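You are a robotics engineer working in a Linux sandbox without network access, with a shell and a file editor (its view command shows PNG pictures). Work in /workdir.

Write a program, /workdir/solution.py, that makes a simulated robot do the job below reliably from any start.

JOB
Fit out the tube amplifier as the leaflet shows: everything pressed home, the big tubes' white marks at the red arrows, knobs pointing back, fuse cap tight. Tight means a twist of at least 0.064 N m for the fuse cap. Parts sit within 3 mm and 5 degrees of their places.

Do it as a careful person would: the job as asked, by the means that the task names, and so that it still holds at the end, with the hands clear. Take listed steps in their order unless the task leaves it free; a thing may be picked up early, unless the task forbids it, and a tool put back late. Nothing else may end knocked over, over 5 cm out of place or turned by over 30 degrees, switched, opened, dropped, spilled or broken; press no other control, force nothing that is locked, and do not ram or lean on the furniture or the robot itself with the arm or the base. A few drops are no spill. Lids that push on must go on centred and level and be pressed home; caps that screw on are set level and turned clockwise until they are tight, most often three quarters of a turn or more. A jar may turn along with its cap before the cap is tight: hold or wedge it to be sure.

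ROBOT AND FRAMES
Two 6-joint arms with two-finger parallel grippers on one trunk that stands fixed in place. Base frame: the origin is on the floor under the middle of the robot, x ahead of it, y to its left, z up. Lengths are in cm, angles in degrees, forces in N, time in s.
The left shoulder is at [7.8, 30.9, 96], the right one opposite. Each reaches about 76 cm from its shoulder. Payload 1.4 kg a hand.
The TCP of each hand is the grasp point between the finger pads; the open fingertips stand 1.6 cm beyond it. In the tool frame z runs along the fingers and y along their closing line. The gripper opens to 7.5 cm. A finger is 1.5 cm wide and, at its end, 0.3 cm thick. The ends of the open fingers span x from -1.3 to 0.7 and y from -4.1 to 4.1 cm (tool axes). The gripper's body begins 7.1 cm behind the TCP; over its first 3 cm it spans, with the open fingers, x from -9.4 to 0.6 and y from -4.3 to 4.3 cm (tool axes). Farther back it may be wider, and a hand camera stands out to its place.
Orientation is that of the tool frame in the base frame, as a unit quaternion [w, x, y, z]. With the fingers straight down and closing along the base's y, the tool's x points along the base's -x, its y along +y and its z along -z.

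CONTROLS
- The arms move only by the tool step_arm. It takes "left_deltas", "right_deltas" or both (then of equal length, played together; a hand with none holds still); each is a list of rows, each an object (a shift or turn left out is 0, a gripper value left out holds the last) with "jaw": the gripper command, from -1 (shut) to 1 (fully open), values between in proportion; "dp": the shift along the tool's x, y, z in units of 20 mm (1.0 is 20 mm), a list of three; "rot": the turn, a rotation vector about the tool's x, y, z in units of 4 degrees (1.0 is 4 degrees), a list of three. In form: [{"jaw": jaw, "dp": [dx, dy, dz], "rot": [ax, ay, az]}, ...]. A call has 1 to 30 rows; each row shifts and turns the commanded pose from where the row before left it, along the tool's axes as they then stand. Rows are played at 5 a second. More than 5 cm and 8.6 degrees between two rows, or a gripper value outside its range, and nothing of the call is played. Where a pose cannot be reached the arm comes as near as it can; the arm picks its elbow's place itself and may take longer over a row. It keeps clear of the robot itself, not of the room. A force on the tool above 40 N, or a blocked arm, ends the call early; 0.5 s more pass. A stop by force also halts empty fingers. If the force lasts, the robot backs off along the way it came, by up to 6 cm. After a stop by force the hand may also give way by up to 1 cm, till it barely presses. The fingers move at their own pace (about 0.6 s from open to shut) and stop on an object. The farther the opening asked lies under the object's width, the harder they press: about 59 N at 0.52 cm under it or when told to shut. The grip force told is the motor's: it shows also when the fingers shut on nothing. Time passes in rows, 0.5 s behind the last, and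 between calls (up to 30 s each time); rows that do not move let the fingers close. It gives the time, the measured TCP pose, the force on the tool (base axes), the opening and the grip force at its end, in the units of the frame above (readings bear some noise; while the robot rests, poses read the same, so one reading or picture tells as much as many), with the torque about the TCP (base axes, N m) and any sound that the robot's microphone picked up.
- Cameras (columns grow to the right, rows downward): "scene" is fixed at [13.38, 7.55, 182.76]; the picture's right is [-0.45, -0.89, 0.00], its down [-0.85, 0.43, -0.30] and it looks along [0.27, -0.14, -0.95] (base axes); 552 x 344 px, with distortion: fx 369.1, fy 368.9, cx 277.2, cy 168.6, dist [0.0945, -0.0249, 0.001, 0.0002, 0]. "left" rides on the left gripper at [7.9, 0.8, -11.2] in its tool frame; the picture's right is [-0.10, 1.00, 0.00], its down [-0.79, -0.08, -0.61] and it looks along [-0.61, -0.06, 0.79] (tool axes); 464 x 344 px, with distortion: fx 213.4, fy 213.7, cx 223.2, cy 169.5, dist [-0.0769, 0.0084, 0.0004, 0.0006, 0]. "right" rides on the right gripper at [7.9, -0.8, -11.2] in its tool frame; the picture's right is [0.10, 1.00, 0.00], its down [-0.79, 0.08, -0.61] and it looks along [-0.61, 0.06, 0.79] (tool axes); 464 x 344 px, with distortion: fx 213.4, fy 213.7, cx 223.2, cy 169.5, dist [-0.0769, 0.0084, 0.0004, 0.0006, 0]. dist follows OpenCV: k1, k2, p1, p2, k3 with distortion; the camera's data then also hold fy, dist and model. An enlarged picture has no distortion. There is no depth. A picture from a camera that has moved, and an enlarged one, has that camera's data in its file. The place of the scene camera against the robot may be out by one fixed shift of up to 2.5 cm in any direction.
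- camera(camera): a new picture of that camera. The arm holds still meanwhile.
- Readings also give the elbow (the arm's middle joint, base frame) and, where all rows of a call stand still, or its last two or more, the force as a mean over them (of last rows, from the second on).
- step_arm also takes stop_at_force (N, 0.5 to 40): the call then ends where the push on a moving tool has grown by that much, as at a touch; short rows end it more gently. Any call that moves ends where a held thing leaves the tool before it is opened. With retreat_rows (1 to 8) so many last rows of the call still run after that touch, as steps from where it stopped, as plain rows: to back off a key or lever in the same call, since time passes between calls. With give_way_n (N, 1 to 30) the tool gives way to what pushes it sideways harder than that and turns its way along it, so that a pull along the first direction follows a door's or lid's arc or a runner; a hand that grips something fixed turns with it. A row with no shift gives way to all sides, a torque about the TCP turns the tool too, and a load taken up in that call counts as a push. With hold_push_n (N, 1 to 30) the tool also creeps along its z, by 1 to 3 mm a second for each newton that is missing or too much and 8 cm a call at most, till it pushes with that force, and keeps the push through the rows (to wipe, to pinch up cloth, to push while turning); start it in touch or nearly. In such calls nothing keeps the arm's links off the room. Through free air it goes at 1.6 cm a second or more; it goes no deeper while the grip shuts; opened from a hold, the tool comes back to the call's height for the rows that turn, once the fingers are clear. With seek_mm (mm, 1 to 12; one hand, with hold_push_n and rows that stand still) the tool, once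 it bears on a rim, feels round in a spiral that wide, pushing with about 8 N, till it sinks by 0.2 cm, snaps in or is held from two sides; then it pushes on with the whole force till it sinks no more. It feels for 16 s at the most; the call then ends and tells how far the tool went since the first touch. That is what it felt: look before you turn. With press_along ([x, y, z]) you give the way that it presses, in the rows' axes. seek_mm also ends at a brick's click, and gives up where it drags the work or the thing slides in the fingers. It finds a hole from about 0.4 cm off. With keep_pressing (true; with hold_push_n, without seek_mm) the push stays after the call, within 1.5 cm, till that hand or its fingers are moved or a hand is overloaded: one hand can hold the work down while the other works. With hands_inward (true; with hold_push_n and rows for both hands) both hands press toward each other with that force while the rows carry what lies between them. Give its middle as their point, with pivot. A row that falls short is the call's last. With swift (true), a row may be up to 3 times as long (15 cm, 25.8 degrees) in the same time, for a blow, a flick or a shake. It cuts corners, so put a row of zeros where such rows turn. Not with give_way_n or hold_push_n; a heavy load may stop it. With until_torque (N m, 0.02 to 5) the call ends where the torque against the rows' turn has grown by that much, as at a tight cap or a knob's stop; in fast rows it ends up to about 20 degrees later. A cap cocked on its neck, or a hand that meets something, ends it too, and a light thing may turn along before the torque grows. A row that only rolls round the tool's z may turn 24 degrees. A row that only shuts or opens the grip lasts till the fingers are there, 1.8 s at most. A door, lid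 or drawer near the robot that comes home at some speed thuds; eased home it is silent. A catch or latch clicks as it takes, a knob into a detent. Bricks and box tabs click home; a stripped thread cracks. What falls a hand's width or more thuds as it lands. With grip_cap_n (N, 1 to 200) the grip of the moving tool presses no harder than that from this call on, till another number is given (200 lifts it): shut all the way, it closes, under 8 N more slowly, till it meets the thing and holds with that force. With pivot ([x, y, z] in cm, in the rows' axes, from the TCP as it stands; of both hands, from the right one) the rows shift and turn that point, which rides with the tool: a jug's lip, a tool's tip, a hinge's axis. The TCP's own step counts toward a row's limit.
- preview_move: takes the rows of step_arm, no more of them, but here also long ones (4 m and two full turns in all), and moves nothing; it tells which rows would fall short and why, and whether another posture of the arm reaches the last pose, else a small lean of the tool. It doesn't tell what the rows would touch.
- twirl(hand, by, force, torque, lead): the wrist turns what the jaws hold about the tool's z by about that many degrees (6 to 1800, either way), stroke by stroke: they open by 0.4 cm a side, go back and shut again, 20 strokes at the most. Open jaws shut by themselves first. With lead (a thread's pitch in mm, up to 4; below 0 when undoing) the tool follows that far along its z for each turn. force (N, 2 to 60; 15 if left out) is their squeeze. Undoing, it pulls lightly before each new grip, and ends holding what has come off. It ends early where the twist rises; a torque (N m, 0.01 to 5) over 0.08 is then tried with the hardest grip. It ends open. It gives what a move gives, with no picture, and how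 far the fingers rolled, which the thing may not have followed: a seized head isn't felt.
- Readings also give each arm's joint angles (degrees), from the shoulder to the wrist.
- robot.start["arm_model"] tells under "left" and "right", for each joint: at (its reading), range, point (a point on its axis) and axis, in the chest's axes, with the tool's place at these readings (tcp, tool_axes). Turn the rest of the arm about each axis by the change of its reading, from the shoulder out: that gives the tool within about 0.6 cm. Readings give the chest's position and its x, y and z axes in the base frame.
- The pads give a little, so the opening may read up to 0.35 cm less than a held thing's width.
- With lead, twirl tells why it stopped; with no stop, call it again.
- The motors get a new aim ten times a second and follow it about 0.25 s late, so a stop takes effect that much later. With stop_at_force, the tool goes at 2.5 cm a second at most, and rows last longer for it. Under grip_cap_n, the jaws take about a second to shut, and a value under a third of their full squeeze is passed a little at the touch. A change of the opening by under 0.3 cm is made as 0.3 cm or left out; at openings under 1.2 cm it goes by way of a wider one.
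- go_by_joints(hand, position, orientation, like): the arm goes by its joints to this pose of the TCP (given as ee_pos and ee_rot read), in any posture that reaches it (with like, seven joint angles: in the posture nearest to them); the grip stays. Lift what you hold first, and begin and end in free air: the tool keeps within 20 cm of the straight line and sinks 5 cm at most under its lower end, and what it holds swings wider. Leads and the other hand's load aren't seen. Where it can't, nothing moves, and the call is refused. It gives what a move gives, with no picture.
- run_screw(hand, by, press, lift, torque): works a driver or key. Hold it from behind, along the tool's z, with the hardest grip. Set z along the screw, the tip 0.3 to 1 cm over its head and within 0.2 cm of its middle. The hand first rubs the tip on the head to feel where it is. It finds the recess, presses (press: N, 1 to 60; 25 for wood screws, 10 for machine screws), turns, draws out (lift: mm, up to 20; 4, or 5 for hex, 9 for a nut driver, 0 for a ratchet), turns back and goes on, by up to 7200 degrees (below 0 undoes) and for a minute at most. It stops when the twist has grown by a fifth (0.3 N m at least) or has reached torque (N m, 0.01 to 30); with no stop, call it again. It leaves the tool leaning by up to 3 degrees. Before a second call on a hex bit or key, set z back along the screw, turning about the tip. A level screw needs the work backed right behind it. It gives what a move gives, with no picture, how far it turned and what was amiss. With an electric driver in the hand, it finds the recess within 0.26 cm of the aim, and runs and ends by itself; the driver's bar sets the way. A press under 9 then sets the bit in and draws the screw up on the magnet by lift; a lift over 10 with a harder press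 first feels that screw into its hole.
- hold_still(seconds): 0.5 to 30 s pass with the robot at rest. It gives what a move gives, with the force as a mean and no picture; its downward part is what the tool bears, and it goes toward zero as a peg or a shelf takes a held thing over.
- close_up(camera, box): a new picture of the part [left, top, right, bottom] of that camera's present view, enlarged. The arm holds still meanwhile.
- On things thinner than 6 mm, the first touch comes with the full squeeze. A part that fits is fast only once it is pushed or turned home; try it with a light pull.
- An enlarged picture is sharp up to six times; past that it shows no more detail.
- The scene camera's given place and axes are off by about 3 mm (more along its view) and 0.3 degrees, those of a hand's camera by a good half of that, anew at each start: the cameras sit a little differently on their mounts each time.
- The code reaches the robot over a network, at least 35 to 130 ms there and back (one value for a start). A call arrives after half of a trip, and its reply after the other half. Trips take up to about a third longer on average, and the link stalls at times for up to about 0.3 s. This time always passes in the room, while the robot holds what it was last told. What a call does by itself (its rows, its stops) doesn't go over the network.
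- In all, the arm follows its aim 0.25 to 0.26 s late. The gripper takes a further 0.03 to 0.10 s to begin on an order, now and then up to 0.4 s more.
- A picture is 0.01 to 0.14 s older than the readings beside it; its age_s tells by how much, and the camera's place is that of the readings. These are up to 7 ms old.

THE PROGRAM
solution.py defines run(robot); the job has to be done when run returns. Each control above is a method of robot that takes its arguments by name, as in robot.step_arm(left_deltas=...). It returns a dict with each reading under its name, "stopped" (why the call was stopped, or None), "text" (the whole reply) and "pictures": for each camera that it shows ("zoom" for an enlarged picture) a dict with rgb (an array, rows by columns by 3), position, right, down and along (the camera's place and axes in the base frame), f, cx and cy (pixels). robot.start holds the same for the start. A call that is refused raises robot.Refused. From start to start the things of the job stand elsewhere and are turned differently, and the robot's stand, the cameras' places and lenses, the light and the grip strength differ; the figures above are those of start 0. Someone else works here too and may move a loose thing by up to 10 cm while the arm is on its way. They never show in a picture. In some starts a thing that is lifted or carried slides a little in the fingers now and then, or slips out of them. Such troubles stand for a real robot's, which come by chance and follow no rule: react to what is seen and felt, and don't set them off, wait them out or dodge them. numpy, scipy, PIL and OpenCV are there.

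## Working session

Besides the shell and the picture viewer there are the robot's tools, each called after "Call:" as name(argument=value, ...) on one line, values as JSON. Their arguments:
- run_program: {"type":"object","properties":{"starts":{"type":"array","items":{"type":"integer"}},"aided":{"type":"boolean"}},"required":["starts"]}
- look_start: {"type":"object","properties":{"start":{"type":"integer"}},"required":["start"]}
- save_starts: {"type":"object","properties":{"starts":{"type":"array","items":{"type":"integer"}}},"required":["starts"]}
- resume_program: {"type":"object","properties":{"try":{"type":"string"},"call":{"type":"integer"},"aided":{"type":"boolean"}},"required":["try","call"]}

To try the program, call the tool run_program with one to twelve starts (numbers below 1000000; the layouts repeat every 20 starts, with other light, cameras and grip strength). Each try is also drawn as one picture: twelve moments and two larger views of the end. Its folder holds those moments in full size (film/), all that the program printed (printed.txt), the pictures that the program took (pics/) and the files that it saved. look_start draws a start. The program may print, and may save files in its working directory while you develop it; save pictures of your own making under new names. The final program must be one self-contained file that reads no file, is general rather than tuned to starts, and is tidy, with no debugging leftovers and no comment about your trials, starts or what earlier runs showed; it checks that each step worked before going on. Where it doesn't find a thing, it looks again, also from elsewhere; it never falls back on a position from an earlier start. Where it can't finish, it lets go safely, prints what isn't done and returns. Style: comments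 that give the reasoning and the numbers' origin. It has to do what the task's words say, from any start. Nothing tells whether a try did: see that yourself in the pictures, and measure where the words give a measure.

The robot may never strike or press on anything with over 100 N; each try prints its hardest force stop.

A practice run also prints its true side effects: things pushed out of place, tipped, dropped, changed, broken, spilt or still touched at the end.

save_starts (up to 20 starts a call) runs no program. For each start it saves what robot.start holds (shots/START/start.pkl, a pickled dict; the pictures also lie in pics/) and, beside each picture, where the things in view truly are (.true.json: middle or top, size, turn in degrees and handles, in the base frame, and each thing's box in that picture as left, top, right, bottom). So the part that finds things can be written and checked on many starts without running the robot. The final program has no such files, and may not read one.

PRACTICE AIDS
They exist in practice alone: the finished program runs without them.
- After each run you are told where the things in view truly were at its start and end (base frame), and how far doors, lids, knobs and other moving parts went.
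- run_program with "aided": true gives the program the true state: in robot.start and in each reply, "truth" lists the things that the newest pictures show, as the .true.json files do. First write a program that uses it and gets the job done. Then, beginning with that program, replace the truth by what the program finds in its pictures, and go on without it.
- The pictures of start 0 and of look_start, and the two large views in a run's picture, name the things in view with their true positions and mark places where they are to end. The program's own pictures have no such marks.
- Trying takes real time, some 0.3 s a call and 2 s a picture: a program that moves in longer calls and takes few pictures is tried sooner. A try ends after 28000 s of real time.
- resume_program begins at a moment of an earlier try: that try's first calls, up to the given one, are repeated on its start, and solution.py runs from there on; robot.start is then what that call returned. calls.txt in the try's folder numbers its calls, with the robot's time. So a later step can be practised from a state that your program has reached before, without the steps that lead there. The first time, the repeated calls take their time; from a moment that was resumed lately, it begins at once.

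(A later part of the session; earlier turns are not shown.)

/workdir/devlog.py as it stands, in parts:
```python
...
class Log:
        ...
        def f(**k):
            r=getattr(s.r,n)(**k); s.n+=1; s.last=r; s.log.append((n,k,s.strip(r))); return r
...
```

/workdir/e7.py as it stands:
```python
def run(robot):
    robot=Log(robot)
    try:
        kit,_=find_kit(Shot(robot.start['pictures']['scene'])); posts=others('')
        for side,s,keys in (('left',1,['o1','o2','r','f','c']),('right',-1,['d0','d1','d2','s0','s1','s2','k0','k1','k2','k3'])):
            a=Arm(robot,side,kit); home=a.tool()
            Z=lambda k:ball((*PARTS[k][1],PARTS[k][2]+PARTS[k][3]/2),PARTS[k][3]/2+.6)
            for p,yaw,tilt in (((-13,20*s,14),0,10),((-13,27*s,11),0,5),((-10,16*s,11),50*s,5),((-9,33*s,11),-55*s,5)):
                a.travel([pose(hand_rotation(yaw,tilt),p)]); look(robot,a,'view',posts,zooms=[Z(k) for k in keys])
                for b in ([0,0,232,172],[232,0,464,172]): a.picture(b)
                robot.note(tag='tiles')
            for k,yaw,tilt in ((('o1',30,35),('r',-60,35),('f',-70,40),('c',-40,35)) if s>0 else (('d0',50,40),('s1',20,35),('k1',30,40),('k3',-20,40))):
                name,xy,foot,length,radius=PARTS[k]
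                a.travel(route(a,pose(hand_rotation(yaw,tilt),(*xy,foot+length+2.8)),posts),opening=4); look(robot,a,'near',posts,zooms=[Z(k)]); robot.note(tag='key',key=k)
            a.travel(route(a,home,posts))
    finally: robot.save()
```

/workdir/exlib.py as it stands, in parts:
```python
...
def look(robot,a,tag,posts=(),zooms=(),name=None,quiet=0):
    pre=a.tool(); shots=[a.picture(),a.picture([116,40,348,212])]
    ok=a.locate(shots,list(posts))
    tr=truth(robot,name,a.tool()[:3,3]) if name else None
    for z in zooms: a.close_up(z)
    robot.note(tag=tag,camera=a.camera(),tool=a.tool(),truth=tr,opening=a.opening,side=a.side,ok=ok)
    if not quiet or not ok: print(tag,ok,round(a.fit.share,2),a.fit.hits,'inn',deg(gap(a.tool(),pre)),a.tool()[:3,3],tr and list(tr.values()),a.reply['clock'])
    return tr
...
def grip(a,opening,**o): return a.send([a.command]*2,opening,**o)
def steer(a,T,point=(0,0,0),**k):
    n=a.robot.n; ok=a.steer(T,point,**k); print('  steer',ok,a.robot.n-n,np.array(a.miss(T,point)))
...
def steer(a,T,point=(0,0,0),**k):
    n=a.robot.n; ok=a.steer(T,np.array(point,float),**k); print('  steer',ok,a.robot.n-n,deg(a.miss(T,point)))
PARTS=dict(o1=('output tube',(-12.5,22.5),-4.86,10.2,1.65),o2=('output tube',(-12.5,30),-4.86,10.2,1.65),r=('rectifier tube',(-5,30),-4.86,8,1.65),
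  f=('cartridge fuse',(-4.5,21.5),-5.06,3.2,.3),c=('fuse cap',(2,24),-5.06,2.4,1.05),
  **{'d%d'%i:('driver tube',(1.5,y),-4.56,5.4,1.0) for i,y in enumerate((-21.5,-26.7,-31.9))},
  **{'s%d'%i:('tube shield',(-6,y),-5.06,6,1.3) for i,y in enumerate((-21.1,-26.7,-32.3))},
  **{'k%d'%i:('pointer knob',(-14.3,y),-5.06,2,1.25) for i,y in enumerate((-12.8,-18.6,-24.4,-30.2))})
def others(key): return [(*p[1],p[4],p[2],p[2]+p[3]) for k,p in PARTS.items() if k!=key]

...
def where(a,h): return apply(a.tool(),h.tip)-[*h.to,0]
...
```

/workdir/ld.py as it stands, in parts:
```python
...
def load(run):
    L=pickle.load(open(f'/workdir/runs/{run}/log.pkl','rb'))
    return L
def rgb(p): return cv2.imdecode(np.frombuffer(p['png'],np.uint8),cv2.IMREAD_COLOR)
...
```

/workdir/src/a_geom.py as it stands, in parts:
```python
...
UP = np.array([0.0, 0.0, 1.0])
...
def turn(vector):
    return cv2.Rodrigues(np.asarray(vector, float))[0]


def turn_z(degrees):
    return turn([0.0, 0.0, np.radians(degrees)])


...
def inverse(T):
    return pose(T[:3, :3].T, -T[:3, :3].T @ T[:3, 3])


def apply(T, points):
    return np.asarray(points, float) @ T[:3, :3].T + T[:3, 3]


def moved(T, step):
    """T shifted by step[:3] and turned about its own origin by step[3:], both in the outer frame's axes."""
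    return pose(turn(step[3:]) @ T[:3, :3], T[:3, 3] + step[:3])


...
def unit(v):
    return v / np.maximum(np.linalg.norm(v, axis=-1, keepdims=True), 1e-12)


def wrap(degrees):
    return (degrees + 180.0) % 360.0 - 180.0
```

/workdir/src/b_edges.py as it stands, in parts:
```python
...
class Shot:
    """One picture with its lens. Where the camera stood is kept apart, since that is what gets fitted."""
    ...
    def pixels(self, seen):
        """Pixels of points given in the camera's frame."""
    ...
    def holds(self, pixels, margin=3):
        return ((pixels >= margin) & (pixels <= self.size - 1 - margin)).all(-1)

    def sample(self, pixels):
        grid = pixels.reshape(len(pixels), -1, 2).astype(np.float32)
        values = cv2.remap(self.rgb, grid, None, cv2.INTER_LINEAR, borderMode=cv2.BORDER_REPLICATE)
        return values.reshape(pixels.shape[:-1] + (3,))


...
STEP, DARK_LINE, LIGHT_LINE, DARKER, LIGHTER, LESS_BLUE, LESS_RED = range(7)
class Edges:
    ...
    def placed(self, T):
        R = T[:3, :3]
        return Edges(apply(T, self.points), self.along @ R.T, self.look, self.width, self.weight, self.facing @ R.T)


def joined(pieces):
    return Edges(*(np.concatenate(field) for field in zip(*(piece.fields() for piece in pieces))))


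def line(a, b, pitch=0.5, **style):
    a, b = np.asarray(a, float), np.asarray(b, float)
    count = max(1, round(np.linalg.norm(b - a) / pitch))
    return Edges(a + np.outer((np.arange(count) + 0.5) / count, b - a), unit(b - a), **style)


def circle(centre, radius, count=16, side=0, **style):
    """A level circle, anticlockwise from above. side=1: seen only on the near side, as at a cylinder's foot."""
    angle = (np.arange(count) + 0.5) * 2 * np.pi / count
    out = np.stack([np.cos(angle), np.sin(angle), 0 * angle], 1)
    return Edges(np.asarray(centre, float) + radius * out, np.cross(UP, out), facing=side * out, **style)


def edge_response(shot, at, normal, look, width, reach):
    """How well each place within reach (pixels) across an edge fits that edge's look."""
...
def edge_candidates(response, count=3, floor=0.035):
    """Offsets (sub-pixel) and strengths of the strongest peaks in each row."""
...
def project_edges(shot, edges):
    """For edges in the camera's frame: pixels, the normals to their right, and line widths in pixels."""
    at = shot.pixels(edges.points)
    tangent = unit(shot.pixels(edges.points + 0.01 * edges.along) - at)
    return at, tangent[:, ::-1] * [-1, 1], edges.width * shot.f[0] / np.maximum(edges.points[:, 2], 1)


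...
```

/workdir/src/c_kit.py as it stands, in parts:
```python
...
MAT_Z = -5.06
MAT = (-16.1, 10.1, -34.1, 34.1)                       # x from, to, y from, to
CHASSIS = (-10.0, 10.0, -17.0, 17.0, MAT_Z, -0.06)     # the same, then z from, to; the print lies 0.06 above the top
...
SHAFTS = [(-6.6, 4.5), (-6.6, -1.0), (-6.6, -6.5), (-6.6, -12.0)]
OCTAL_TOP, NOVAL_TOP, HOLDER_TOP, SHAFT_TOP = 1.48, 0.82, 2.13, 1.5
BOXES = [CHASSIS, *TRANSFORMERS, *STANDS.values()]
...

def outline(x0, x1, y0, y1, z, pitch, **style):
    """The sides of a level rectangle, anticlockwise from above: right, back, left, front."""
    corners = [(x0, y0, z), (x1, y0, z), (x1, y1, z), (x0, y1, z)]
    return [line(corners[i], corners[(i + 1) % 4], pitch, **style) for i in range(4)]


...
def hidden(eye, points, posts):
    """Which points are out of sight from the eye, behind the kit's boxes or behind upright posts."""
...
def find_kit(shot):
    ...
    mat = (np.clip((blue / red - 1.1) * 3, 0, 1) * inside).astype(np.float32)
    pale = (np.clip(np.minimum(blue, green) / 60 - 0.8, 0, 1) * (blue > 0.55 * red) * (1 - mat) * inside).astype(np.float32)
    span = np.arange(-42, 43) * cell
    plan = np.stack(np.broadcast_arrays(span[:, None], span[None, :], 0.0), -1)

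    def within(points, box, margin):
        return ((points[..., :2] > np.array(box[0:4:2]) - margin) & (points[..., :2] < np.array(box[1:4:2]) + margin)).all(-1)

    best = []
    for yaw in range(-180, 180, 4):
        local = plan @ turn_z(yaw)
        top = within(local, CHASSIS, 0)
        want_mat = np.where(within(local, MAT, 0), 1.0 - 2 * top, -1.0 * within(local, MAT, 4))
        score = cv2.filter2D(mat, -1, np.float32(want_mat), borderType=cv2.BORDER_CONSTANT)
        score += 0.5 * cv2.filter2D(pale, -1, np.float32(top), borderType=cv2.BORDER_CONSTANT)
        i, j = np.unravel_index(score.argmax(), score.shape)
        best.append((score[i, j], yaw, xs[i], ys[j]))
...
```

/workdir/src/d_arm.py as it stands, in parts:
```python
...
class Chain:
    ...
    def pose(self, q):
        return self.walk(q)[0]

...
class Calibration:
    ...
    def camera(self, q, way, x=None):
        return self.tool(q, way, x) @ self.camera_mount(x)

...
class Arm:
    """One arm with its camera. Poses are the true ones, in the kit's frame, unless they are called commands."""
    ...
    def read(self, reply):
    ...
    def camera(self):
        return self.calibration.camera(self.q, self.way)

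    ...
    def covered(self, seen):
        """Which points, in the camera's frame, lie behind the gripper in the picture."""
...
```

View /workdir/v/a.png

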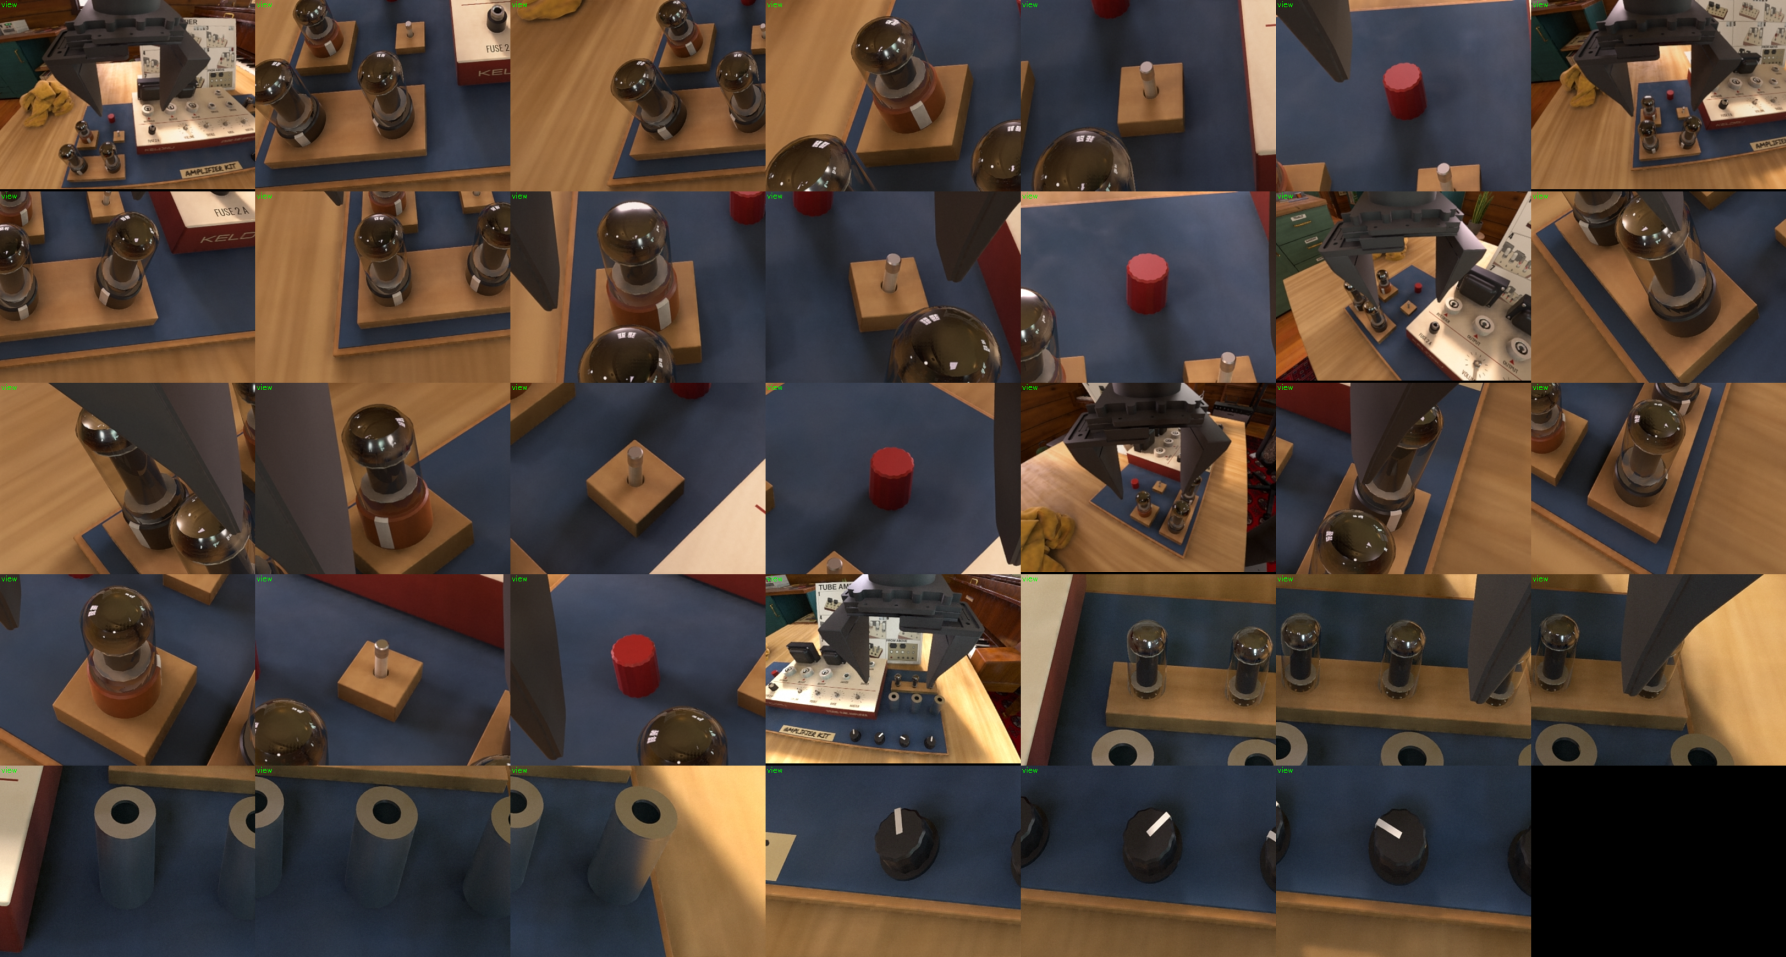

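```bash
cd /workdir
cat > dv.py <<'EOF'
import numpy as np,pickle,glob,sys
exec(''.join(open(f).read() for f in sorted(glob.glob('/workdir/src/[a-z]_*.py'))))
from ld import *; from plot import *
np.set_printoptions(linewidth=200,suppress=True,precision=2)
KIT0=np.array([58,0,80.46])
exec(open('/workdir/exlib.py').read().split('def others')[0].split('def steer(a,T,point=(0,0,0),**k):')[-1].split('\n',2)[2])
def looks(run):
    """notes with the shots taken before them"""
    out=[];cur=[]
    for n,k,o in load(run)[1:]:
        if n in('camera','close_up'):
            p=list(o['pictures'].values())[0]; cur.append(Shot(dict(p,rgb=rgb(p))))
        if n=='note':
            if k.get('tag')=='key': out[-1]['key']=k['key']
            elif k.get('tag')=='tiles': out[-1]['tiles']=cur
            else: out.append(dict(k,shots=cur))
            cur=[]
    return out
def unwrap(shot,cam,foot,length,R,px=110,axis=UP):
    side=unit(np.cross(foot-cam[:3,3],axis)); r=np.arange(-R,R,1/px); z=np.arange(length+.3,-.4,-1/px)
    P=foot+r[None,:,None]*side+z[:,None,None]*axis
    im=np.uint8(np.clip(255*(shot.sample(shot.pixels(apply(inverse(cam),P)))/255)**.7,0,255))
    for t in np.arange(0,length+.3,.5):
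        y=int((length+.3-t)*px); cv2.line(im,(0,y),(14 if t%1 else 26,y),(0,255,0)); 
        if t%1==0: cv2.putText(im,'%d'%t,(28,y+4),0,.45,(0,255,0))
    for t in np.arange(-2,2.1,.5): x=int((t+R)*px); cv2.line(im,(x,len(im)-(10 if t%1 else 20)),(x,len(im)),(0,255,0))
    return im
EOF
cat > t18.py <<'EOF'
exec(open('dv.py').read())
ims=[]
for run,L in (('009_start0',10.2),('012_start0',None)):
    for v in looks(run):
        if v['tag'] in('over','lifted','hover'): print(run,v['tag'],v['truth'],len(v['shots']),[int(s.f[0]) for s in v['shots']])
EOF
python3 t18.py
```

```text
009_start0 lifted {'c': array([-14.5 ,  22.9 ,   2.94]), 'yaw': -140.0, 'tilt': 5} 5 [213, 404, 404, 1212, 1241]
012_start0 lifted {'c': array([  1.2 , -21.7 ,   0.44]), 'yaw': -90.0, 'tilt': 1} 5 [213, 404, 721, 1257, 1201]
012_start0 over {'c': array([ -0.2 , -12.8 ,   5.94]), 'yaw': -90.0, 'tilt': 1} 5 [213, 404, 726, 1255, 1200]
012_start0 hover {'c': array([  0.  , -12.4 ,   3.54]), 'yaw': -90.0, 'tilt': 1} 5 [213, 404, 721, 1257, 1201]
012_start0 lifted {'c': array([ -5.9 , -21.1 ,   0.94]), 'yaw': -90.0, 'tilt': 0} 5 [213, 404, 698, 1251, 1238]
012_start0 over {'c': array([  0.2 , -12.8 ,  10.94]), 'yaw': -90.0, 'tilt': 1} 5 [213, 404, 703, 1252, 1244]
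012_start0 hover {'c': array([  0.  , -12.5 ,   8.64]), 'yaw': -90.0, 'tilt': 0} 5 [213, 404, 708, 1252, 1238]
012_start0 lifted {'c': array([-13.8 , -12.8 ,  -0.96]), 'yaw': -65.0, 'tilt': 0} 5 [213, 404, 1258, 1260, 1193]
012_start0 over {'c': array([-6.5 , -1.4 ,  4.84]), 'yaw': -90.0, 'tilt': 0} 5 [213, 404, 1260, 1262, 1194]
012_start0 hover {'c': array([-6.6 , -1.  ,  2.74]), 'yaw': -90.0, 'tilt': 0} 5 [213, 404, 1258, 1260, 1193]
012_start0 lifted {'c': array([-5.5 , 30.  ,  1.44]), 'yaw': -55.0, 'tilt': 1} 5 [213, 404, 556, 1252, 1242]
012_start0 over {'c': array([ 0.  , 13.5 ,  7.84]), 'yaw': -90.0, 'tilt': 1} 5 [213, 404, 558, 1249, 1234]
012_start0 hover {'c': array([ 0.  , 13.2 ,  5.74]), 'yaw': -90.0, 'tilt': 1} 5 [213, 404, 559, 1252, 1242]
012_start0 lifted {'c': array([-4.4 , 21.5 , -0.46]), 'yaw': -89.0, 'tilt': 0} 5 [213, 404, 1152, 1257, 1228]
012_start0 over {'c': array([-6.8 , 13.  ,  6.04]), 'yaw': -90.0, 'tilt': 0} 5 [213, 404, 1152, 1257, 1228]
012_start0 hover {'c': array([-6.6 , 12.9 ,  4.14]), 'yaw': -90.0, 'tilt': 0} 5 [213, 404, 1146, 1254, 1216]
012_start0 lifted {'c': array([ 2.1 , 24.1 , -0.86]), 'yaw': -90.0, 'tilt': 0} 5 [213, 404, 1257, 1258, 1252]
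012_start0 over {'c': array([-6.3 , 13.2 ,  6.44]), 'yaw': -90.0, 'tilt': 1} 5 [213, 404, 1258, 1260, 1254]
012_start0 hover {'c': array([-6.6 , 13.1 ,  4.14]), 'yaw': -90.0, 'tilt': 0} 5 [213, 404, 1258, 1258, 1254]
```

```bash
cd /workdir && cat > t18.py <<'EOF'
exec(open('dv.py').read())
ims=[]
V=[v for v in looks('012_start0') if v['tag']=='over']
for v,(L,R) in zip(V,((5.4,1.3),(6,1.5),(2,1.5),(8,1.9),(3.2,.7),(2.4,1.3))):
    ims.append(unwrap(v['shots'][2],v['camera'],v['truth']['c']-UP*L/2,L,R,90))
v=[v for v in looks('017_start4') if v.get('key')=='o1'][0]; ims.append(unwrap(v['shots'][2],v['camera'],np.array([-12.5,22.5,-4.86]),10.2,1.9,90))
H=max(len(i) for i in ims); cv2.imwrite('v/a.png',np.hstack([np.vstack([np.zeros((H-len(i),i.shape[1],3),np.uint8),i]) for i in ims])[:,:,::-1])
EOF
python3 t18.py && echo ok
```

```text
ok
```

View /workdir/v/a.png

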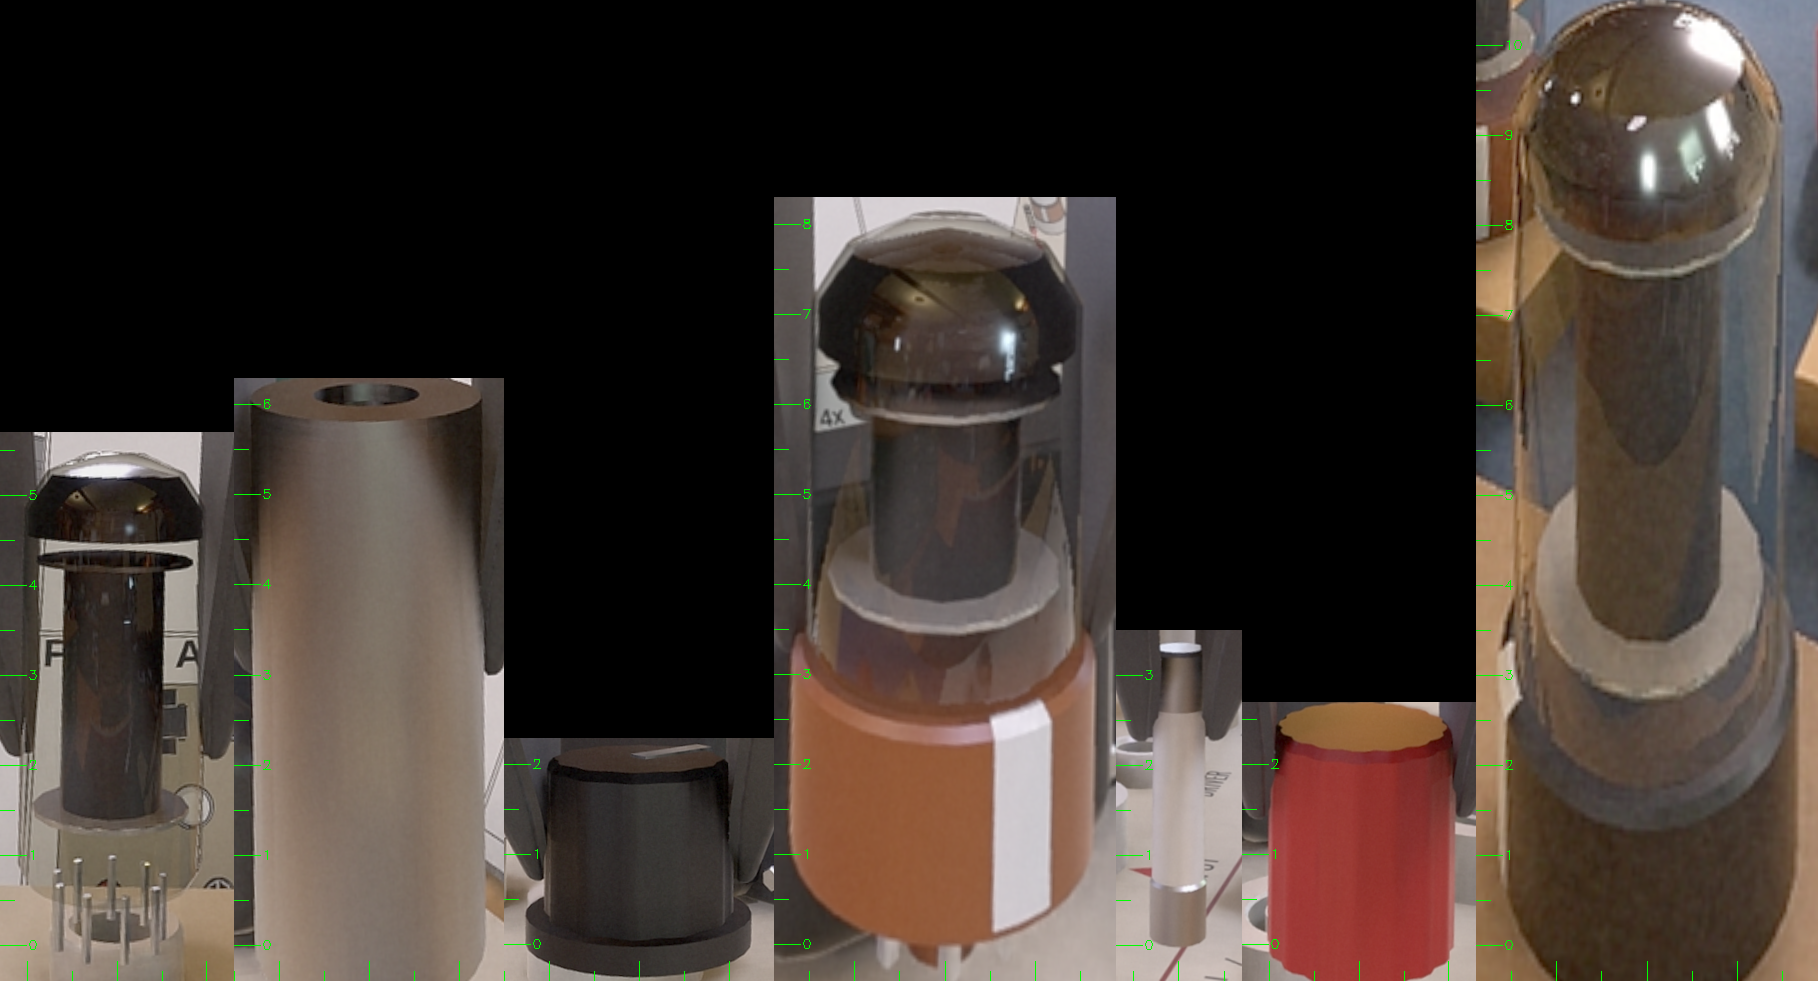

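```bash
cd /workdir && cat >> dv.py <<'EOF'
def standing():
    """(key, shot, camera, foot) for every close-up of a standing part in runs 017"""
    out=[]
    for st in (2,3,4,7,8):
        for v in looks('017_start%d'%st):
            keys=[v['key']] if v['tag']=='near' else ['o1','o2','r','f','c'] if v['side']=='left' else ['d0','d1','d2','s0','s1','s2','k0','k1','k2','k3']
            for k,s in zip(keys,v['shots'][2:]):
                if not(st==7 and k=='k3'): out.append(dict(key=k,shot=s,cam=v['camera'],foot=np.array([*PARTS[k][1],PARTS[k][2]]),st=st,tag=v['tag'],v=v))
    return out
EOF
cat > t19.py <<'EOF'
exec(open('dv.py').read())
from scipy.ndimage import maximum_filter
S=standing(); ims=[]
for kind in 'ordskcf':
    D=[d for d in S if d['key'][0]==kind]; L=PARTS[D[0]['key']][3]
    r=np.arange(.15,1.9,.02); z=np.arange(L+.2,-.2,-.02); M=np.zeros((len(z),len(r)))
    for d in D:
        s=d['shot']; g=cv2.GaussianBlur(s.rgb,(0,0),1.2); g=g/(25+cv2.blur(g.mean(2),(7,7)))[...,None]
        gx,gy=cv2.Sobel(g,-1,1,0)/8,cv2.Sobel(g,-1,0,1)/8; T=np.dstack([(gx*gx).mean(2),(gx*gy).mean(2),(gy*gy).mean(2)])
        e=d['cam'][:3,3]-d['foot']; az=np.arctan2(e[1],e[0]); I=inverse(d['cam'])
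        for ph in np.radians(np.arange(-85,86,17)):
            o=np.array([np.cos(az+ph),np.sin(az+ph),0]); P=d['foot']+r[None,:,None]*o+z[:,None,None]*UP
            p=s.pixels(apply(I,P)); t=unit(s.pixels(apply(I,P+.01*np.cross(UP,o)))-p); v=cv2.remap(T,np.float32(p),None,1)
            n=np.sqrt(np.maximum(v[...,0]*t[...,1]**2-2*v[...,1]*t[...,0]*t[...,1]+v[...,2]*t[...,0]**2,0)); a=np.sqrt(np.maximum(v[...,0]*t[...,0]**2+2*v[...,1]*t[...,0]*t[...,1]+v[...,2]*t[...,1]**2,0))
            M+=np.clip(n-2*a,0,.04)
    M/=len(D)*11*.04; pk=np.argwhere((M==maximum_filter(M,7))&(M>.17)); print(kind,len(D),[(round(r[j],2).item(),round(z[i],2).item(),round(M[i,j],2).item()) for i,j in pk])
    ims.append(cv2.resize(cv2.applyColorMap(np.uint8(np.clip(M/.6,0,1)*255),cv2.COLORMAP_INFERNO),None,fx=1.6,fy=1.6))
H=max(len(i) for i in ims); cv2.imwrite('v/a.png',np.hstack([np.vstack([np.zeros((H-len(i),i.shape[1],3),np.uint8),i]) for i in ims]))
EOF
python3 t19.py && echo ok
```

```text
o 45 [(1.05, 9.9, 0.36), (0.85, 9.7, 0.21), (1.51, 9.52, 0.27), (0.63, 9.44, 0.22), (1.13, 9.16, 0.21), (1.07, 9.0, 0.18), (1.49, 8.86, 0.45), (0.15, 8.62, 0.19), (1.33, 8.58, 0.49), (0.15, 8.42, 0.19), (1.15, 8.4, 0.48), (0.73, 8.32, 0.17), (1.11, 8.32, 0.48), (1.51, 8.32, 0.18), (1.51, 8.12, 0.18), (1.51, 7.86, 0.17), (0.49, 7.78, 0.21), (0.79, 7.7, 0.25), (1.49, 7.48, 0.17), (0.65, 7.32, 0.2), (1.51, 6.04, 0.22), (0.81, 5.92, 0.2), (1.49, 5.92, 0.22), (0.81, 5.7, 0.22), (0.81, 5.42, 0.22), (1.27, 5.42, 0.17), (1.29, 5.2, 0.17), (1.17, 5.12, 0.2), (1.51, 5.1, 0.35), (0.81, 5.06, 0.22), (1.89, 4.96, 0.23), (1.21, 4.82, 0.25), (0.79, 4.28, 0.83), (1.27, 4.24, 0.76), (1.23, 3.66, 0.41), (0.77, 3.62, 0.22), (1.49, 3.62, 0.72), (0.45, 3.38, 0.24), (0.99, 3.38, 0.37), (1.65, 3.38, 0.74), (1.33, 3.02, 0.49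), (0.97, 2.96, 0.31), (0.93, 2.84, 0.31), (0.85, 2.74, 0.3), (0.89, 2.5, 0.27), (0.57, 2.38, 0.21), (0.69, 2.3, 0.27), (0.63, 2.18, 0.27), (0.53, 1.88, 0.22), (0.83, 1.74, 0.21), (1.63, 1.46, 0.64)]
r 25 [(0.99, 7.7, 0.31), (0.65, 7.32, 0.23), (1.47, 7.1, 0.3), (1.45, 6.78, 0.47), (1.45, 6.62, 0.55), (1.29, 6.42, 0.58), (1.23, 6.24, 0.61), (0.83, 5.88, 0.4), (1.47, 5.84, 0.18), (1.47, 5.52, 0.18), (0.53, 5.32, 0.2), (1.47, 5.24, 0.18), (1.47, 4.98, 0.22), (0.81, 4.94, 0.17), (1.33, 4.86, 0.18), (1.45, 4.48, 0.51), (0.79, 4.3, 0.82), (1.25, 4.22, 0.75), (1.51, 4.14, 0.19), (1.37, 3.98, 0.24), (1.45, 3.96, 0.25), (1.29, 3.76, 0.25), (1.51, 3.68, 0.52), (0.69, 3.62, 0.21), (1.65, 3.4, 0.5), (0.19, 3.18, 0.19), (1.17, 3.08, 0.32), (1.21, 2.88, 0.22), (1.01, 2.72, 0.22), (0.79, 2.42, 0.18), (1.61, 1.46, 0.65), (1.19, 0.82, 0.27)]
d 65 [(0.67, 5.24, 0.28), (0.43, 5.0, 0.19), (1.01, 4.98, 0.21), (0.87, 4.28, 0.7), (0.53, 2.06, 0.18), (0.93, 2.06, 0.27), (0.53, 1.58, 0.92), (0.79, 1.44, 0.6), (1.03, 1.14, 0.31), (1.01, 0.96, 0.25), (0.73, 0.8, 0.59)]
s 65 [(0.57, 6.1, 0.92), (1.27, 6.08, 0.8)]
k 85 [(0.15, 2.18, 0.2), (0.91, 2.14, 0.23), (1.01, 2.0, 0.33), (1.03, 0.46, 0.24), (1.25, 0.42, 0.49), (1.25, 0.16, 0.7), (0.89, -0.16, 0.17)]
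c 25 [(0.99, 2.6, 0.39), (0.89, 2.5, 0.37), (0.95, 2.32, 0.48), (0.51, 2.04, 0.25), (0.61, 1.94, 0.26), (0.55, 1.86, 0.26), (0.99, 0.1, 0.74)]
f 25 [(0.31, 3.22, 0.53), (0.29, 2.64, 0.44), (1.53, 1.32, 0.29), (0.35, 1.26, 0.61), (1.51, 0.12, 0.29)]
ok
```

View /workdir/v/a.png

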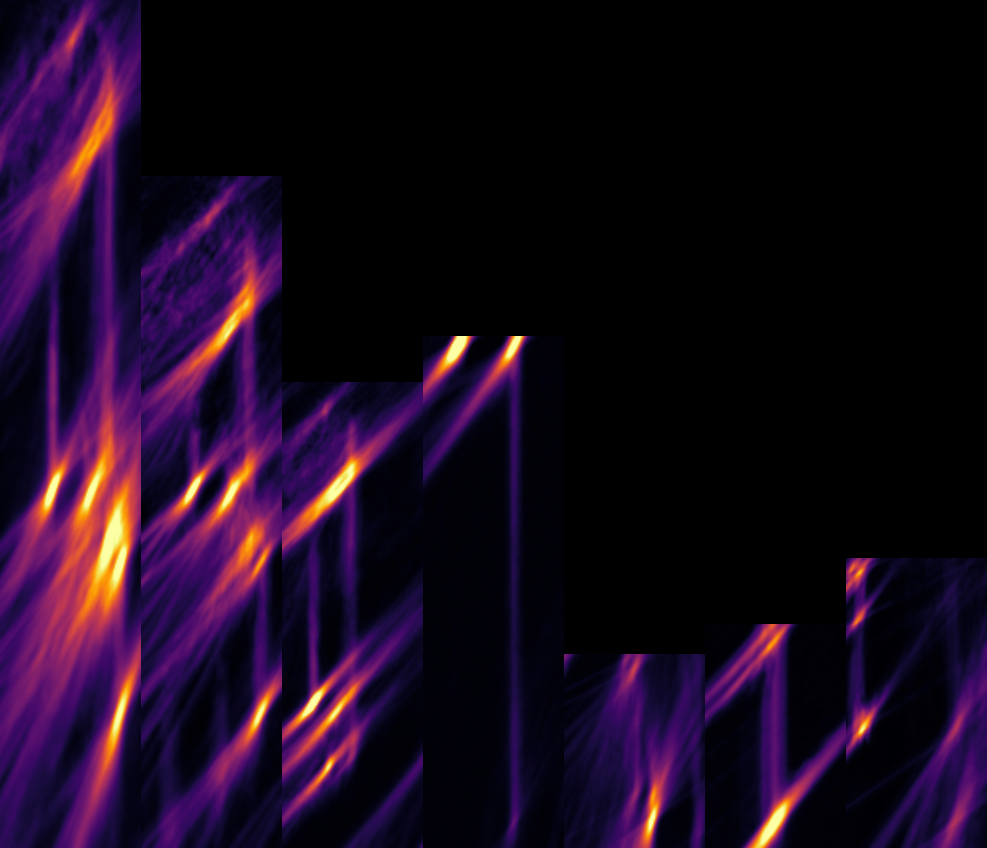

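```bash
cd /workdir && cat > src/e_parts.py <<'EOF'


# ------------------------------------------------------------------ the parts
# Every part is round. Its frame has the origin at its foot, z up its axis and x toward its white mark.

class Kind:
    """One kind of part, measured in enlarged pictures.

    rims: radius, height, radius of the core that hides the rim's far side, weight.
    walls: radius, height from, to, weight.  mark: the white mark's corners, anticlockwise as seen.
    lift: how high its stand holds its foot over the mat.
    """

    def __init__(self, name, length, radius, rims, walls, mark=None, lift=0.0):
        self.name, self.length, self.radius, self.rims, self.walls, self.lift = name, length, radius, rims, walls, lift
        self.mark = None if mark is None else np.array(mark, float)


def big_tube(name, length):
    return Kind(name, length, 1.65,
                rims=[(1.64, 1.44, 9, 2), (1.65, 3.37, 9, 1), (1.5, 3.6, 9, 0.5), (0.8, 4.26, 9, 1), (1.27, 4.22, 0.9, 1),
                      (1.27, length - 1.75, 9, 1)],
                walls=[(1.65, 1.6, 3.2, 2), (0.81, 4.4, length - 3.2, 0.7)],
                mark=[(1.64, -0.35, 1.65), (1.64, 0.35, 1.65), (1.64, 0.35, 3.3), (1.64, -0.35, 3.3)], lift=0.2)


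OUTPUT, RECTIFIER = big_tube("output tube", 10.2), big_tube("rectifier tube", 8.0)
DRIVER = Kind("driver tube", 5.4, 1.0, rims=[(0.53, 1.53, 9, 1), (0.84, 1.46, 0.62, 1), (0.86, 4.24, 9, 1)],
              walls=[(0.54, 1.7, 3.6, 1)], lift=0.5)
SHIELD = Kind("shield", 6.0, 1.27, rims=[(1.27, 6.0, 0, 1), (0.57, 6.0, 0, 1), (1.27, 0.0, 9, 0.5)], walls=[(1.27, 0.3, 5.8, 0.3)])
FUSE = Kind("fuse", 3.2, 0.32, rims=[(0.3, 3.18, 0, 1), (0.31, 2.58, 9, 1), (0.31, 0.64, 9, 1), (0.31, 0.0, 9, 1)],
            walls=[(0.31, 0.05, 0.6, 1), (0.29, 0.75, 2.5, 1), (0.31, 2.65, 3.1, 1)])
CAP = Kind("fuse cap", 2.4, 1.05, rims=[(1.0, 0.0, 9, 1), (0.93, 2.4, 0, 0.7)], walls=[(1.02, 0.1, 2.2, 1)])
KNOB = Kind("knob", 2.0, 1.25, rims=[(1.25, 0.0, 9, 2), (1.25, 0.28, 1.1, 1), (0.93, 2.0, 0, 0.5)],
            walls=[(1.25, 0.03, 0.25, 2), (1.02, 0.5, 1.8, 0.5)],
            mark=[(0.12, -0.11, 2.02), (0.95, -0.11, 2.02), (0.95, 0.11, 2.02), (0.12, 0.11, 2.02)])


def part_edges(kind, eye, pitch=0.2, marked=False):
    """The edges that a part shows to an eye (given in the part's frame)."""
    distance = max(np.hypot(*eye[:2]), 2.0)
    pieces = []
    for radius, z, core, weight in kind.rims:
        rim = circle((0, 0, z), radius, int(max(2 * np.pi * radius / pitch, 10)), weight=weight)
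        core = 9 if eye[2] < z + 1 else core
        pieces.append(rim[(rim.points[:, 0] > radius ** 2 / distance) | (np.abs(rim.points[:, 1]) > core)])
    for radius, low, high, weight in kind.walls:
        x = radius ** 2 / distance
        pieces += [line((x, y, low), (x, y, high), pitch, weight=weight) for y in np.sqrt(radius ** 2 - x * x) * np.array([-1, 1])]
    edges = joined(pieces).placed(pose(turn([0, 0, np.arctan2(eye[1], eye[0])])))
    if marked and kind.mark is not None and mark_faces(kind, eye):
        sides = [line(a, b, 0.1, look=DARKER, weight=2) for a, b in zip(kind.mark, np.roll(kind.mark, -1, 0))]
        edges = joined([edges] + [side for side in sides if len(side) > 7])
    return edges


def mark_faces(kind, eye):
    normal = unit(np.cross(kind.mark[1] - kind.mark[0], kind.mark[2] - kind.mark[1]))
    return normal @ unit(eye - kind.mark.mean(0)) > (0.06 if normal[2] > 0.5 else 0.3)


def part_model(kind, part, camera, posts, covered, marked):
    """The model for fit_edges whose six parameters move the part (given, like the camera, in the kit's frame)."""
    def model(x, chosen):
        T = moved(part, x)
        if chosen is None:
            chosen = part_edges(kind, apply(inverse(T), camera[:3, 3]), marked=marked)
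            points = apply(T, chosen.points)
            chosen = chosen[~hidden(camera[:3, 3], points, posts) & ~covered(apply(inverse(camera), points))]
        return chosen.placed(inverse(camera) @ T), chosen
    return model


def support(xy):
    """The height of what a part would stand on at these places: the mat, or the table 0.9 cm below it."""
    return np.where(within(xy, MAT, 0), MAT_Z, MAT_Z - 0.9)


def part_scores(shot, camera, covered, kinds, places):
    """For each kind and place (x, y), from 0 to 1: how well the picture shows such a part standing there."""
    smooth = cv2.GaussianBlur(shot.rgb, (0, 0), max(1.0, shot.f[0] / 330))
    smooth /= 25 + cv2.blur(smooth.mean(2), (7, 7))[..., None]
    gx, gy = (cv2.Sobel(smooth, -1, *order) * max(1.0, shot.f[0] / 330) / 8 for order in ((1, 0), (0, 1)))
    tensor = np.dstack([(a * b).mean(2) for a, b in ((gx, gx), (gx, gy), (gy, gy))])
    eye, scores = camera[:3, 3], []
    toward = unit(np.c_[eye[:2] - places, np.zeros(len(places))])
    axes = np.stack([toward, np.cross(UP, toward), np.broadcast_to(UP, toward.shape)], 1) @ camera[:3, :3]
    for kind in kinds:
        feet = np.c_[places, support(places) + kind.lift]
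        edges = part_edges(kind, np.array([np.linalg.norm(eye[:2] - places.mean(0)) + 2, 0, eye[2] - MAT_Z]), 0.45)
        edges = edges[edges.points[:, 2] > (1.3 if kind is FUSE else -1)]       # the fuse's foot is in its block
        seen = np.float32(apply(inverse(camera), feet)[:, None] + edges.points @ axes)
        at = np.float32(shot.pixels(seen))
        tx, ty = np.moveaxis(unit(shot.pixels(seen + 0.02 * np.float32(edges.along @ axes)) - at), 2, 0)
        xx, xy, yy = np.moveaxis(cv2.remap(tensor, at, None, cv2.INTER_LINEAR), 2, 0)
        across = np.sqrt(np.maximum(xx * ty * ty - 2 * xy * tx * ty + yy * tx * tx, 0))
        along = np.sqrt(np.maximum(xx + yy - across ** 2, 0))
        weight = edges.weight * (shot.holds(at) & ~covered(seen.reshape(-1, 3)).reshape(at.shape[:2]))
        fit = np.clip((across - 1.5 * along) / 0.025, 0, 1)
        scores.append((fit * weight).sum(1) / np.maximum(weight.sum(1), 0.8 * edges.weight.sum()))
    return np.array(scores)


def find_mark(kind, shot, part, camera):
    """The turn (degrees) that brings a part's mark to where the picture shows white, or None."""
    share = np.linspace(0.2, 0.8, 3)
    patch = np.array([kind.mark[0] + a * (kind.mark[1] - kind.mark[0]) + b * (kind.mark[3] - kind.mark[0]) for a in share for b in share])
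    turns, white = np.arange(-180, 180, 3), []
    for degrees in turns:
        T = inverse(camera) @ part @ pose(turn_z(degrees))
        pixels = shot.pixels(apply(T, patch))
        in_view = mark_faces(kind, inverse(T)[:3, 3]) and shot.holds(pixels).all()
        white.append(np.sort(shot.sample(pixels).min(1))[2:].mean() if in_view else np.nan)
    white = np.array(white)
    if np.isnan(white).all() or np.nanmax(white) < 1.6 * np.nanmedian(white) + 12:
        return None
    best = turns[np.nanargmax(white)]
    near = (np.abs(wrap(turns - best)) < 25) & (white > (np.nanmax(white) + np.nanmedian(white)) / 2)
    return best + wrap(turns[near] - best).mean()
EOF
python3 - <<'EOF'
s=open('/workdir/src/c_kit.py').read()
a=s.index("    def within(points, box, margin):"); b=s.index("    best = []")
s=s[:a]+s[b:]
s=s.replace("def outline(","""def within(points, box, margin):
    return ((points[..., :2] > np.array(box[0:4:2]) - margin) & (points[..., :2] < np.array(box[1:4:2]) + margin)).all(-1)


def outline(""")
s=s.replace("OCTAL_TOP, NOVAL_TOP, HOLDER_TOP, SHAFT_TOP = 1.48, 0.82, 2.13, 1.5","OCTAL_TOP, NOVAL_TOP, HOLDER_TOP, SHAFT_TOP = 1.48, 0.82, 2.13, 1.34")
open('/workdir/src/c_kit.py','w').write(s)
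EOF
cat >> dv.py <<'EOF'
KINDS=dict(o=OUTPUT,r=RECTIFIER,d=DRIVER,s=SHIELD,f=FUSE,c=CAP,k=KNOB)
class _R: pass
_A={}
def arm_for(run,side):
    if (run,side) not in _A:
        r=_R(); r.start=load(run)[0][2]
        for p in r.start['pictures'].values(): p['rgb']=rgb(p)
        _A[run,side]=Arm(r,side,pose(None,KIT0))
    return _A[run,side]
def covered_for(run,v):
    a=arm_for(run,v['side'])
    def f(seen): a.opening=v['opening']; return a.covered(seen)
    return f
def draw(shot,edges,flip=True):
    im=np.uint8(np.clip(255*(shot.rgb/255)**.75,0,255)).copy(); at,normal,width=project_edges(shot,edges); ok=shot.holds(at)
    if ok.any():
        off,st=edge_candidates(edge_response(shot,at[ok],normal[ok],edges.look[ok],width[ok],4))
        for p,o in zip(at[ok],np.abs(off).min(1)): cv2.circle(im,(int(p[0]*8),int(p[1]*8)),10,(0,255,0) if o<1 else (255,255,0) if o<3 else (255,0,255),-1,cv2.LINE_AA,3)
    return im[::-1,::-1] if flip else im
EOF
cat > t20.py <<'EOF'
exec(open('dv.py').read())
import time
from scipy.ndimage import maximum_filter
for st in (2,3,7):
  run='017_start%d'%st
  for v in [v for v in looks(run) if v['tag']=='view'][0::4]:
    s=1 if v['side']=='left' else -1; t=time.time()
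    xs,ys=np.arange(-22,10,.2),np.arange(8,40,.2)*s; pl=np.stack(np.meshgrid(xs,ys,indexing='ij'),-1).reshape(-1,2)
    sc=np.max([part_scores(sh,v['camera'],covered_for(run,v),list(KINDS.values()),pl) for sh in [v['shots'][1]]+v['tiles']],0)
    sc[:,within(pl,CHASSIS,.5)]=0
    print(run,v['side'],round(time.time()-t,1))
    for k,m in zip(KINDS,sc):
        m=m.reshape(len(xs),-1); pk=np.argwhere(m==maximum_filter(m,9)); pk=sorted(pk,key=lambda p:-m[tuple(p)])[:6]
        def nm(i,j):
            d,key=min((np.hypot(xs[i]-p[1][0],ys[j]-p[1][1]),key) for key,p in PARTS.items()); return (key.upper() if key[0]==k and d<.5 else key) if d<2 else '(%.0f,%.0f)'%(xs[i],ys[j])
        print('  ',k,' '.join('%s:%.2f'%(nm(i,j),m[i,j]) for i,j in pk))
EOF
python3 t20.py
```

```text
017_start2 left 8.2
   o r:0.80 O1:0.79 O2:0.77 f:0.47 (-9,24):0.42 (-7,28):0.42
   r R:0.83 o1:0.76 o2:0.74 f:0.55 (-7,28):0.45 (-9,24):0.45
   d (-0,24):0.70 f:0.54 (-6,21):0.54 r:0.54 (-10,33):0.53 o1:0.52
   s r:0.59 o1:0.57 o2:0.53 (-1,23):0.51 o2:0.50 o1:0.50
   f F:0.60 (-2,33):0.58 r:0.55 o1:0.53 o2:0.51 o1:0.51
   c C:1.00 C:1.00 o1:0.71 o1:0.63 f:0.60 f:0.58
   k c:0.89 (4,24):0.73 o1:0.72 (-9,24):0.70 (-11,31):0.70 (-2,32):0.66
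017_start2 right 8.3
   o (-3,-21):0.52 (-3,-28):0.46 (-4,-27):0.42 s0:0.42 d0:0.40 (4,-24):0.40
   r (-3,-21):0.55 (-3,-28):0.48 (-4,-27):0.45 k1:0.42 d0:0.41 (4,-24):0.40
   d D1:0.71 D0:0.67 (-3,-28):0.64 (-3,-21):0.56 d0:0.55 k0:0.52
   s S1:0.89 S0:0.88 S2:0.76 k1:0.49 d1:0.47 (8,-18):0.45
   f d0:0.58 d1:0.53 d0:0.50 (5,-28):0.50 (-4,-21):0.48 k3:0.47
   c k3:0.74 k1:0.74 k2:0.71 k0:0.71 (4,-21):0.59 (5,-28):0.56
   k K1:0.92 K3:0.90 K0:0.89 K2:0.87 (-2,-28):0.78 (-2,-21):0.77
017_start3 left 8.1
   o O1:0.82 r:0.79 O2:0.73 f:0.46 o1:0.41 (-11,32):0.40
   r R:0.84 o1:0.80 o2:0.68 f:0.51 (-2,32):0.51 (-8,35):0.46
   d (-0,24):0.71 r:0.57 (-10,33):0.54 (-12,20):0.54 (9,18):0.53 (-10,23):0.50
   s r:0.59 o1:0.53 (-7,21):0.51 r:0.50 r:0.50 (-11,31):0.48
   f F:0.61 r:0.61 (-8,22):0.55 (-2,33):0.54 (-9,36):0.53 o1:0.52
   c C:1.00 C:1.00 o1:0.62 (-2,32):0.62 o2:0.58 f:0.54
   k c:0.89 (-2,32):0.73 (4,25):0.71 o1:0.69 (-9,24):0.67 (0,34):0.62
017_start3 right 8.1
   o (-3,-21):0.43 s0:0.42 (10,-18):0.39 (-1,-18):0.39 (-3,-27):0.37 d0:0.37
   r (-3,-21):0.44 (-3,-27):0.44 s0:0.43 d0:0.40 (10,-18):0.39 k1:0.38
   d D0:0.68 D1:0.67 (-3,-21):0.54 (-3,-34):0.52 (-3,-27):0.51 d0:0.50
   s S0:0.89 S1:0.85 S2:0.73 d0:0.52 d1:0.45 k1:0.43
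   f d0:0.56 (-4,-27):0.55 d1:0.52 k2:0.51 (-4,-33):0.50 k1:0.49
   c k2:0.76 k0:0.75 k1:0.74 k3:0.74 (4,-21):0.58 (5,-27):0.58
   k K0:0.91 K3:0.90 K1:0.90 K2:0.90 (-2,-28):0.73 (-2,-21):0.73
017_start7 left 7.9
   o r:0.81 O1:0.77 O2:0.75 (-3,31):0.46 f:0.46 (-9,23):0.45
   r R:0.83 o1:0.77 o2:0.73 f:0.51 (-3,31):0.50 (-9,23):0.45
   d (-0,24):0.67 r:0.54 (-15,21):0.52 (-6,21):0.50 (-2,29):0.48 o1:0.48
   s r:0.53 o1:0.52 (-10,32):0.50 (-10,23):0.50 o2:0.49 r:0.45
   f (-2,33):0.62 (-9,22):0.56 r:0.55 (-10,23):0.49 (-10,32):0.49 (-2,30):0.49
   c C:1.00 C:1.00 (-2,31):0.62 o1:0.62 f:0.61 f:0.59
   k c:0.89 (-2,32):0.71 (4,24):0.71 o1:0.67 (-8,35):0.62 f:0.61
017_start7 right 8.0
   o (-1,-21):0.45 (-3,-21):0.44 (-4,-21):0.43 (-3,-28):0.39 (1,-18):0.39 k0:0.39
   r (-3,-21):0.48 s0:0.44 (-1,-21):0.44 (-3,-28):0.41 (4,-24):0.41 d1:0.40
   d D0:0.80 D1:0.79 (-3,-28):0.55 (-3,-21):0.52 (-3,-35):0.50 d0:0.48
   s S0:0.86 S1:0.83 S2:0.71 (-2,-21):0.51 k1:0.45 (-16,-14):0.45
   f (-4,-27):0.56 k2:0.55 (-4,-21):0.54 (5,-27):0.52 k0:0.52 d0:0.51
   c k0:0.81 k1:0.78 k3:0.69 k2:0.64 (5,-22):0.56 (4,-21):0.55
   k K0:0.91 K2:0.91 K1:0.90 K3:0.85 (-2,-21):0.74 (-2,-28):0.73
```

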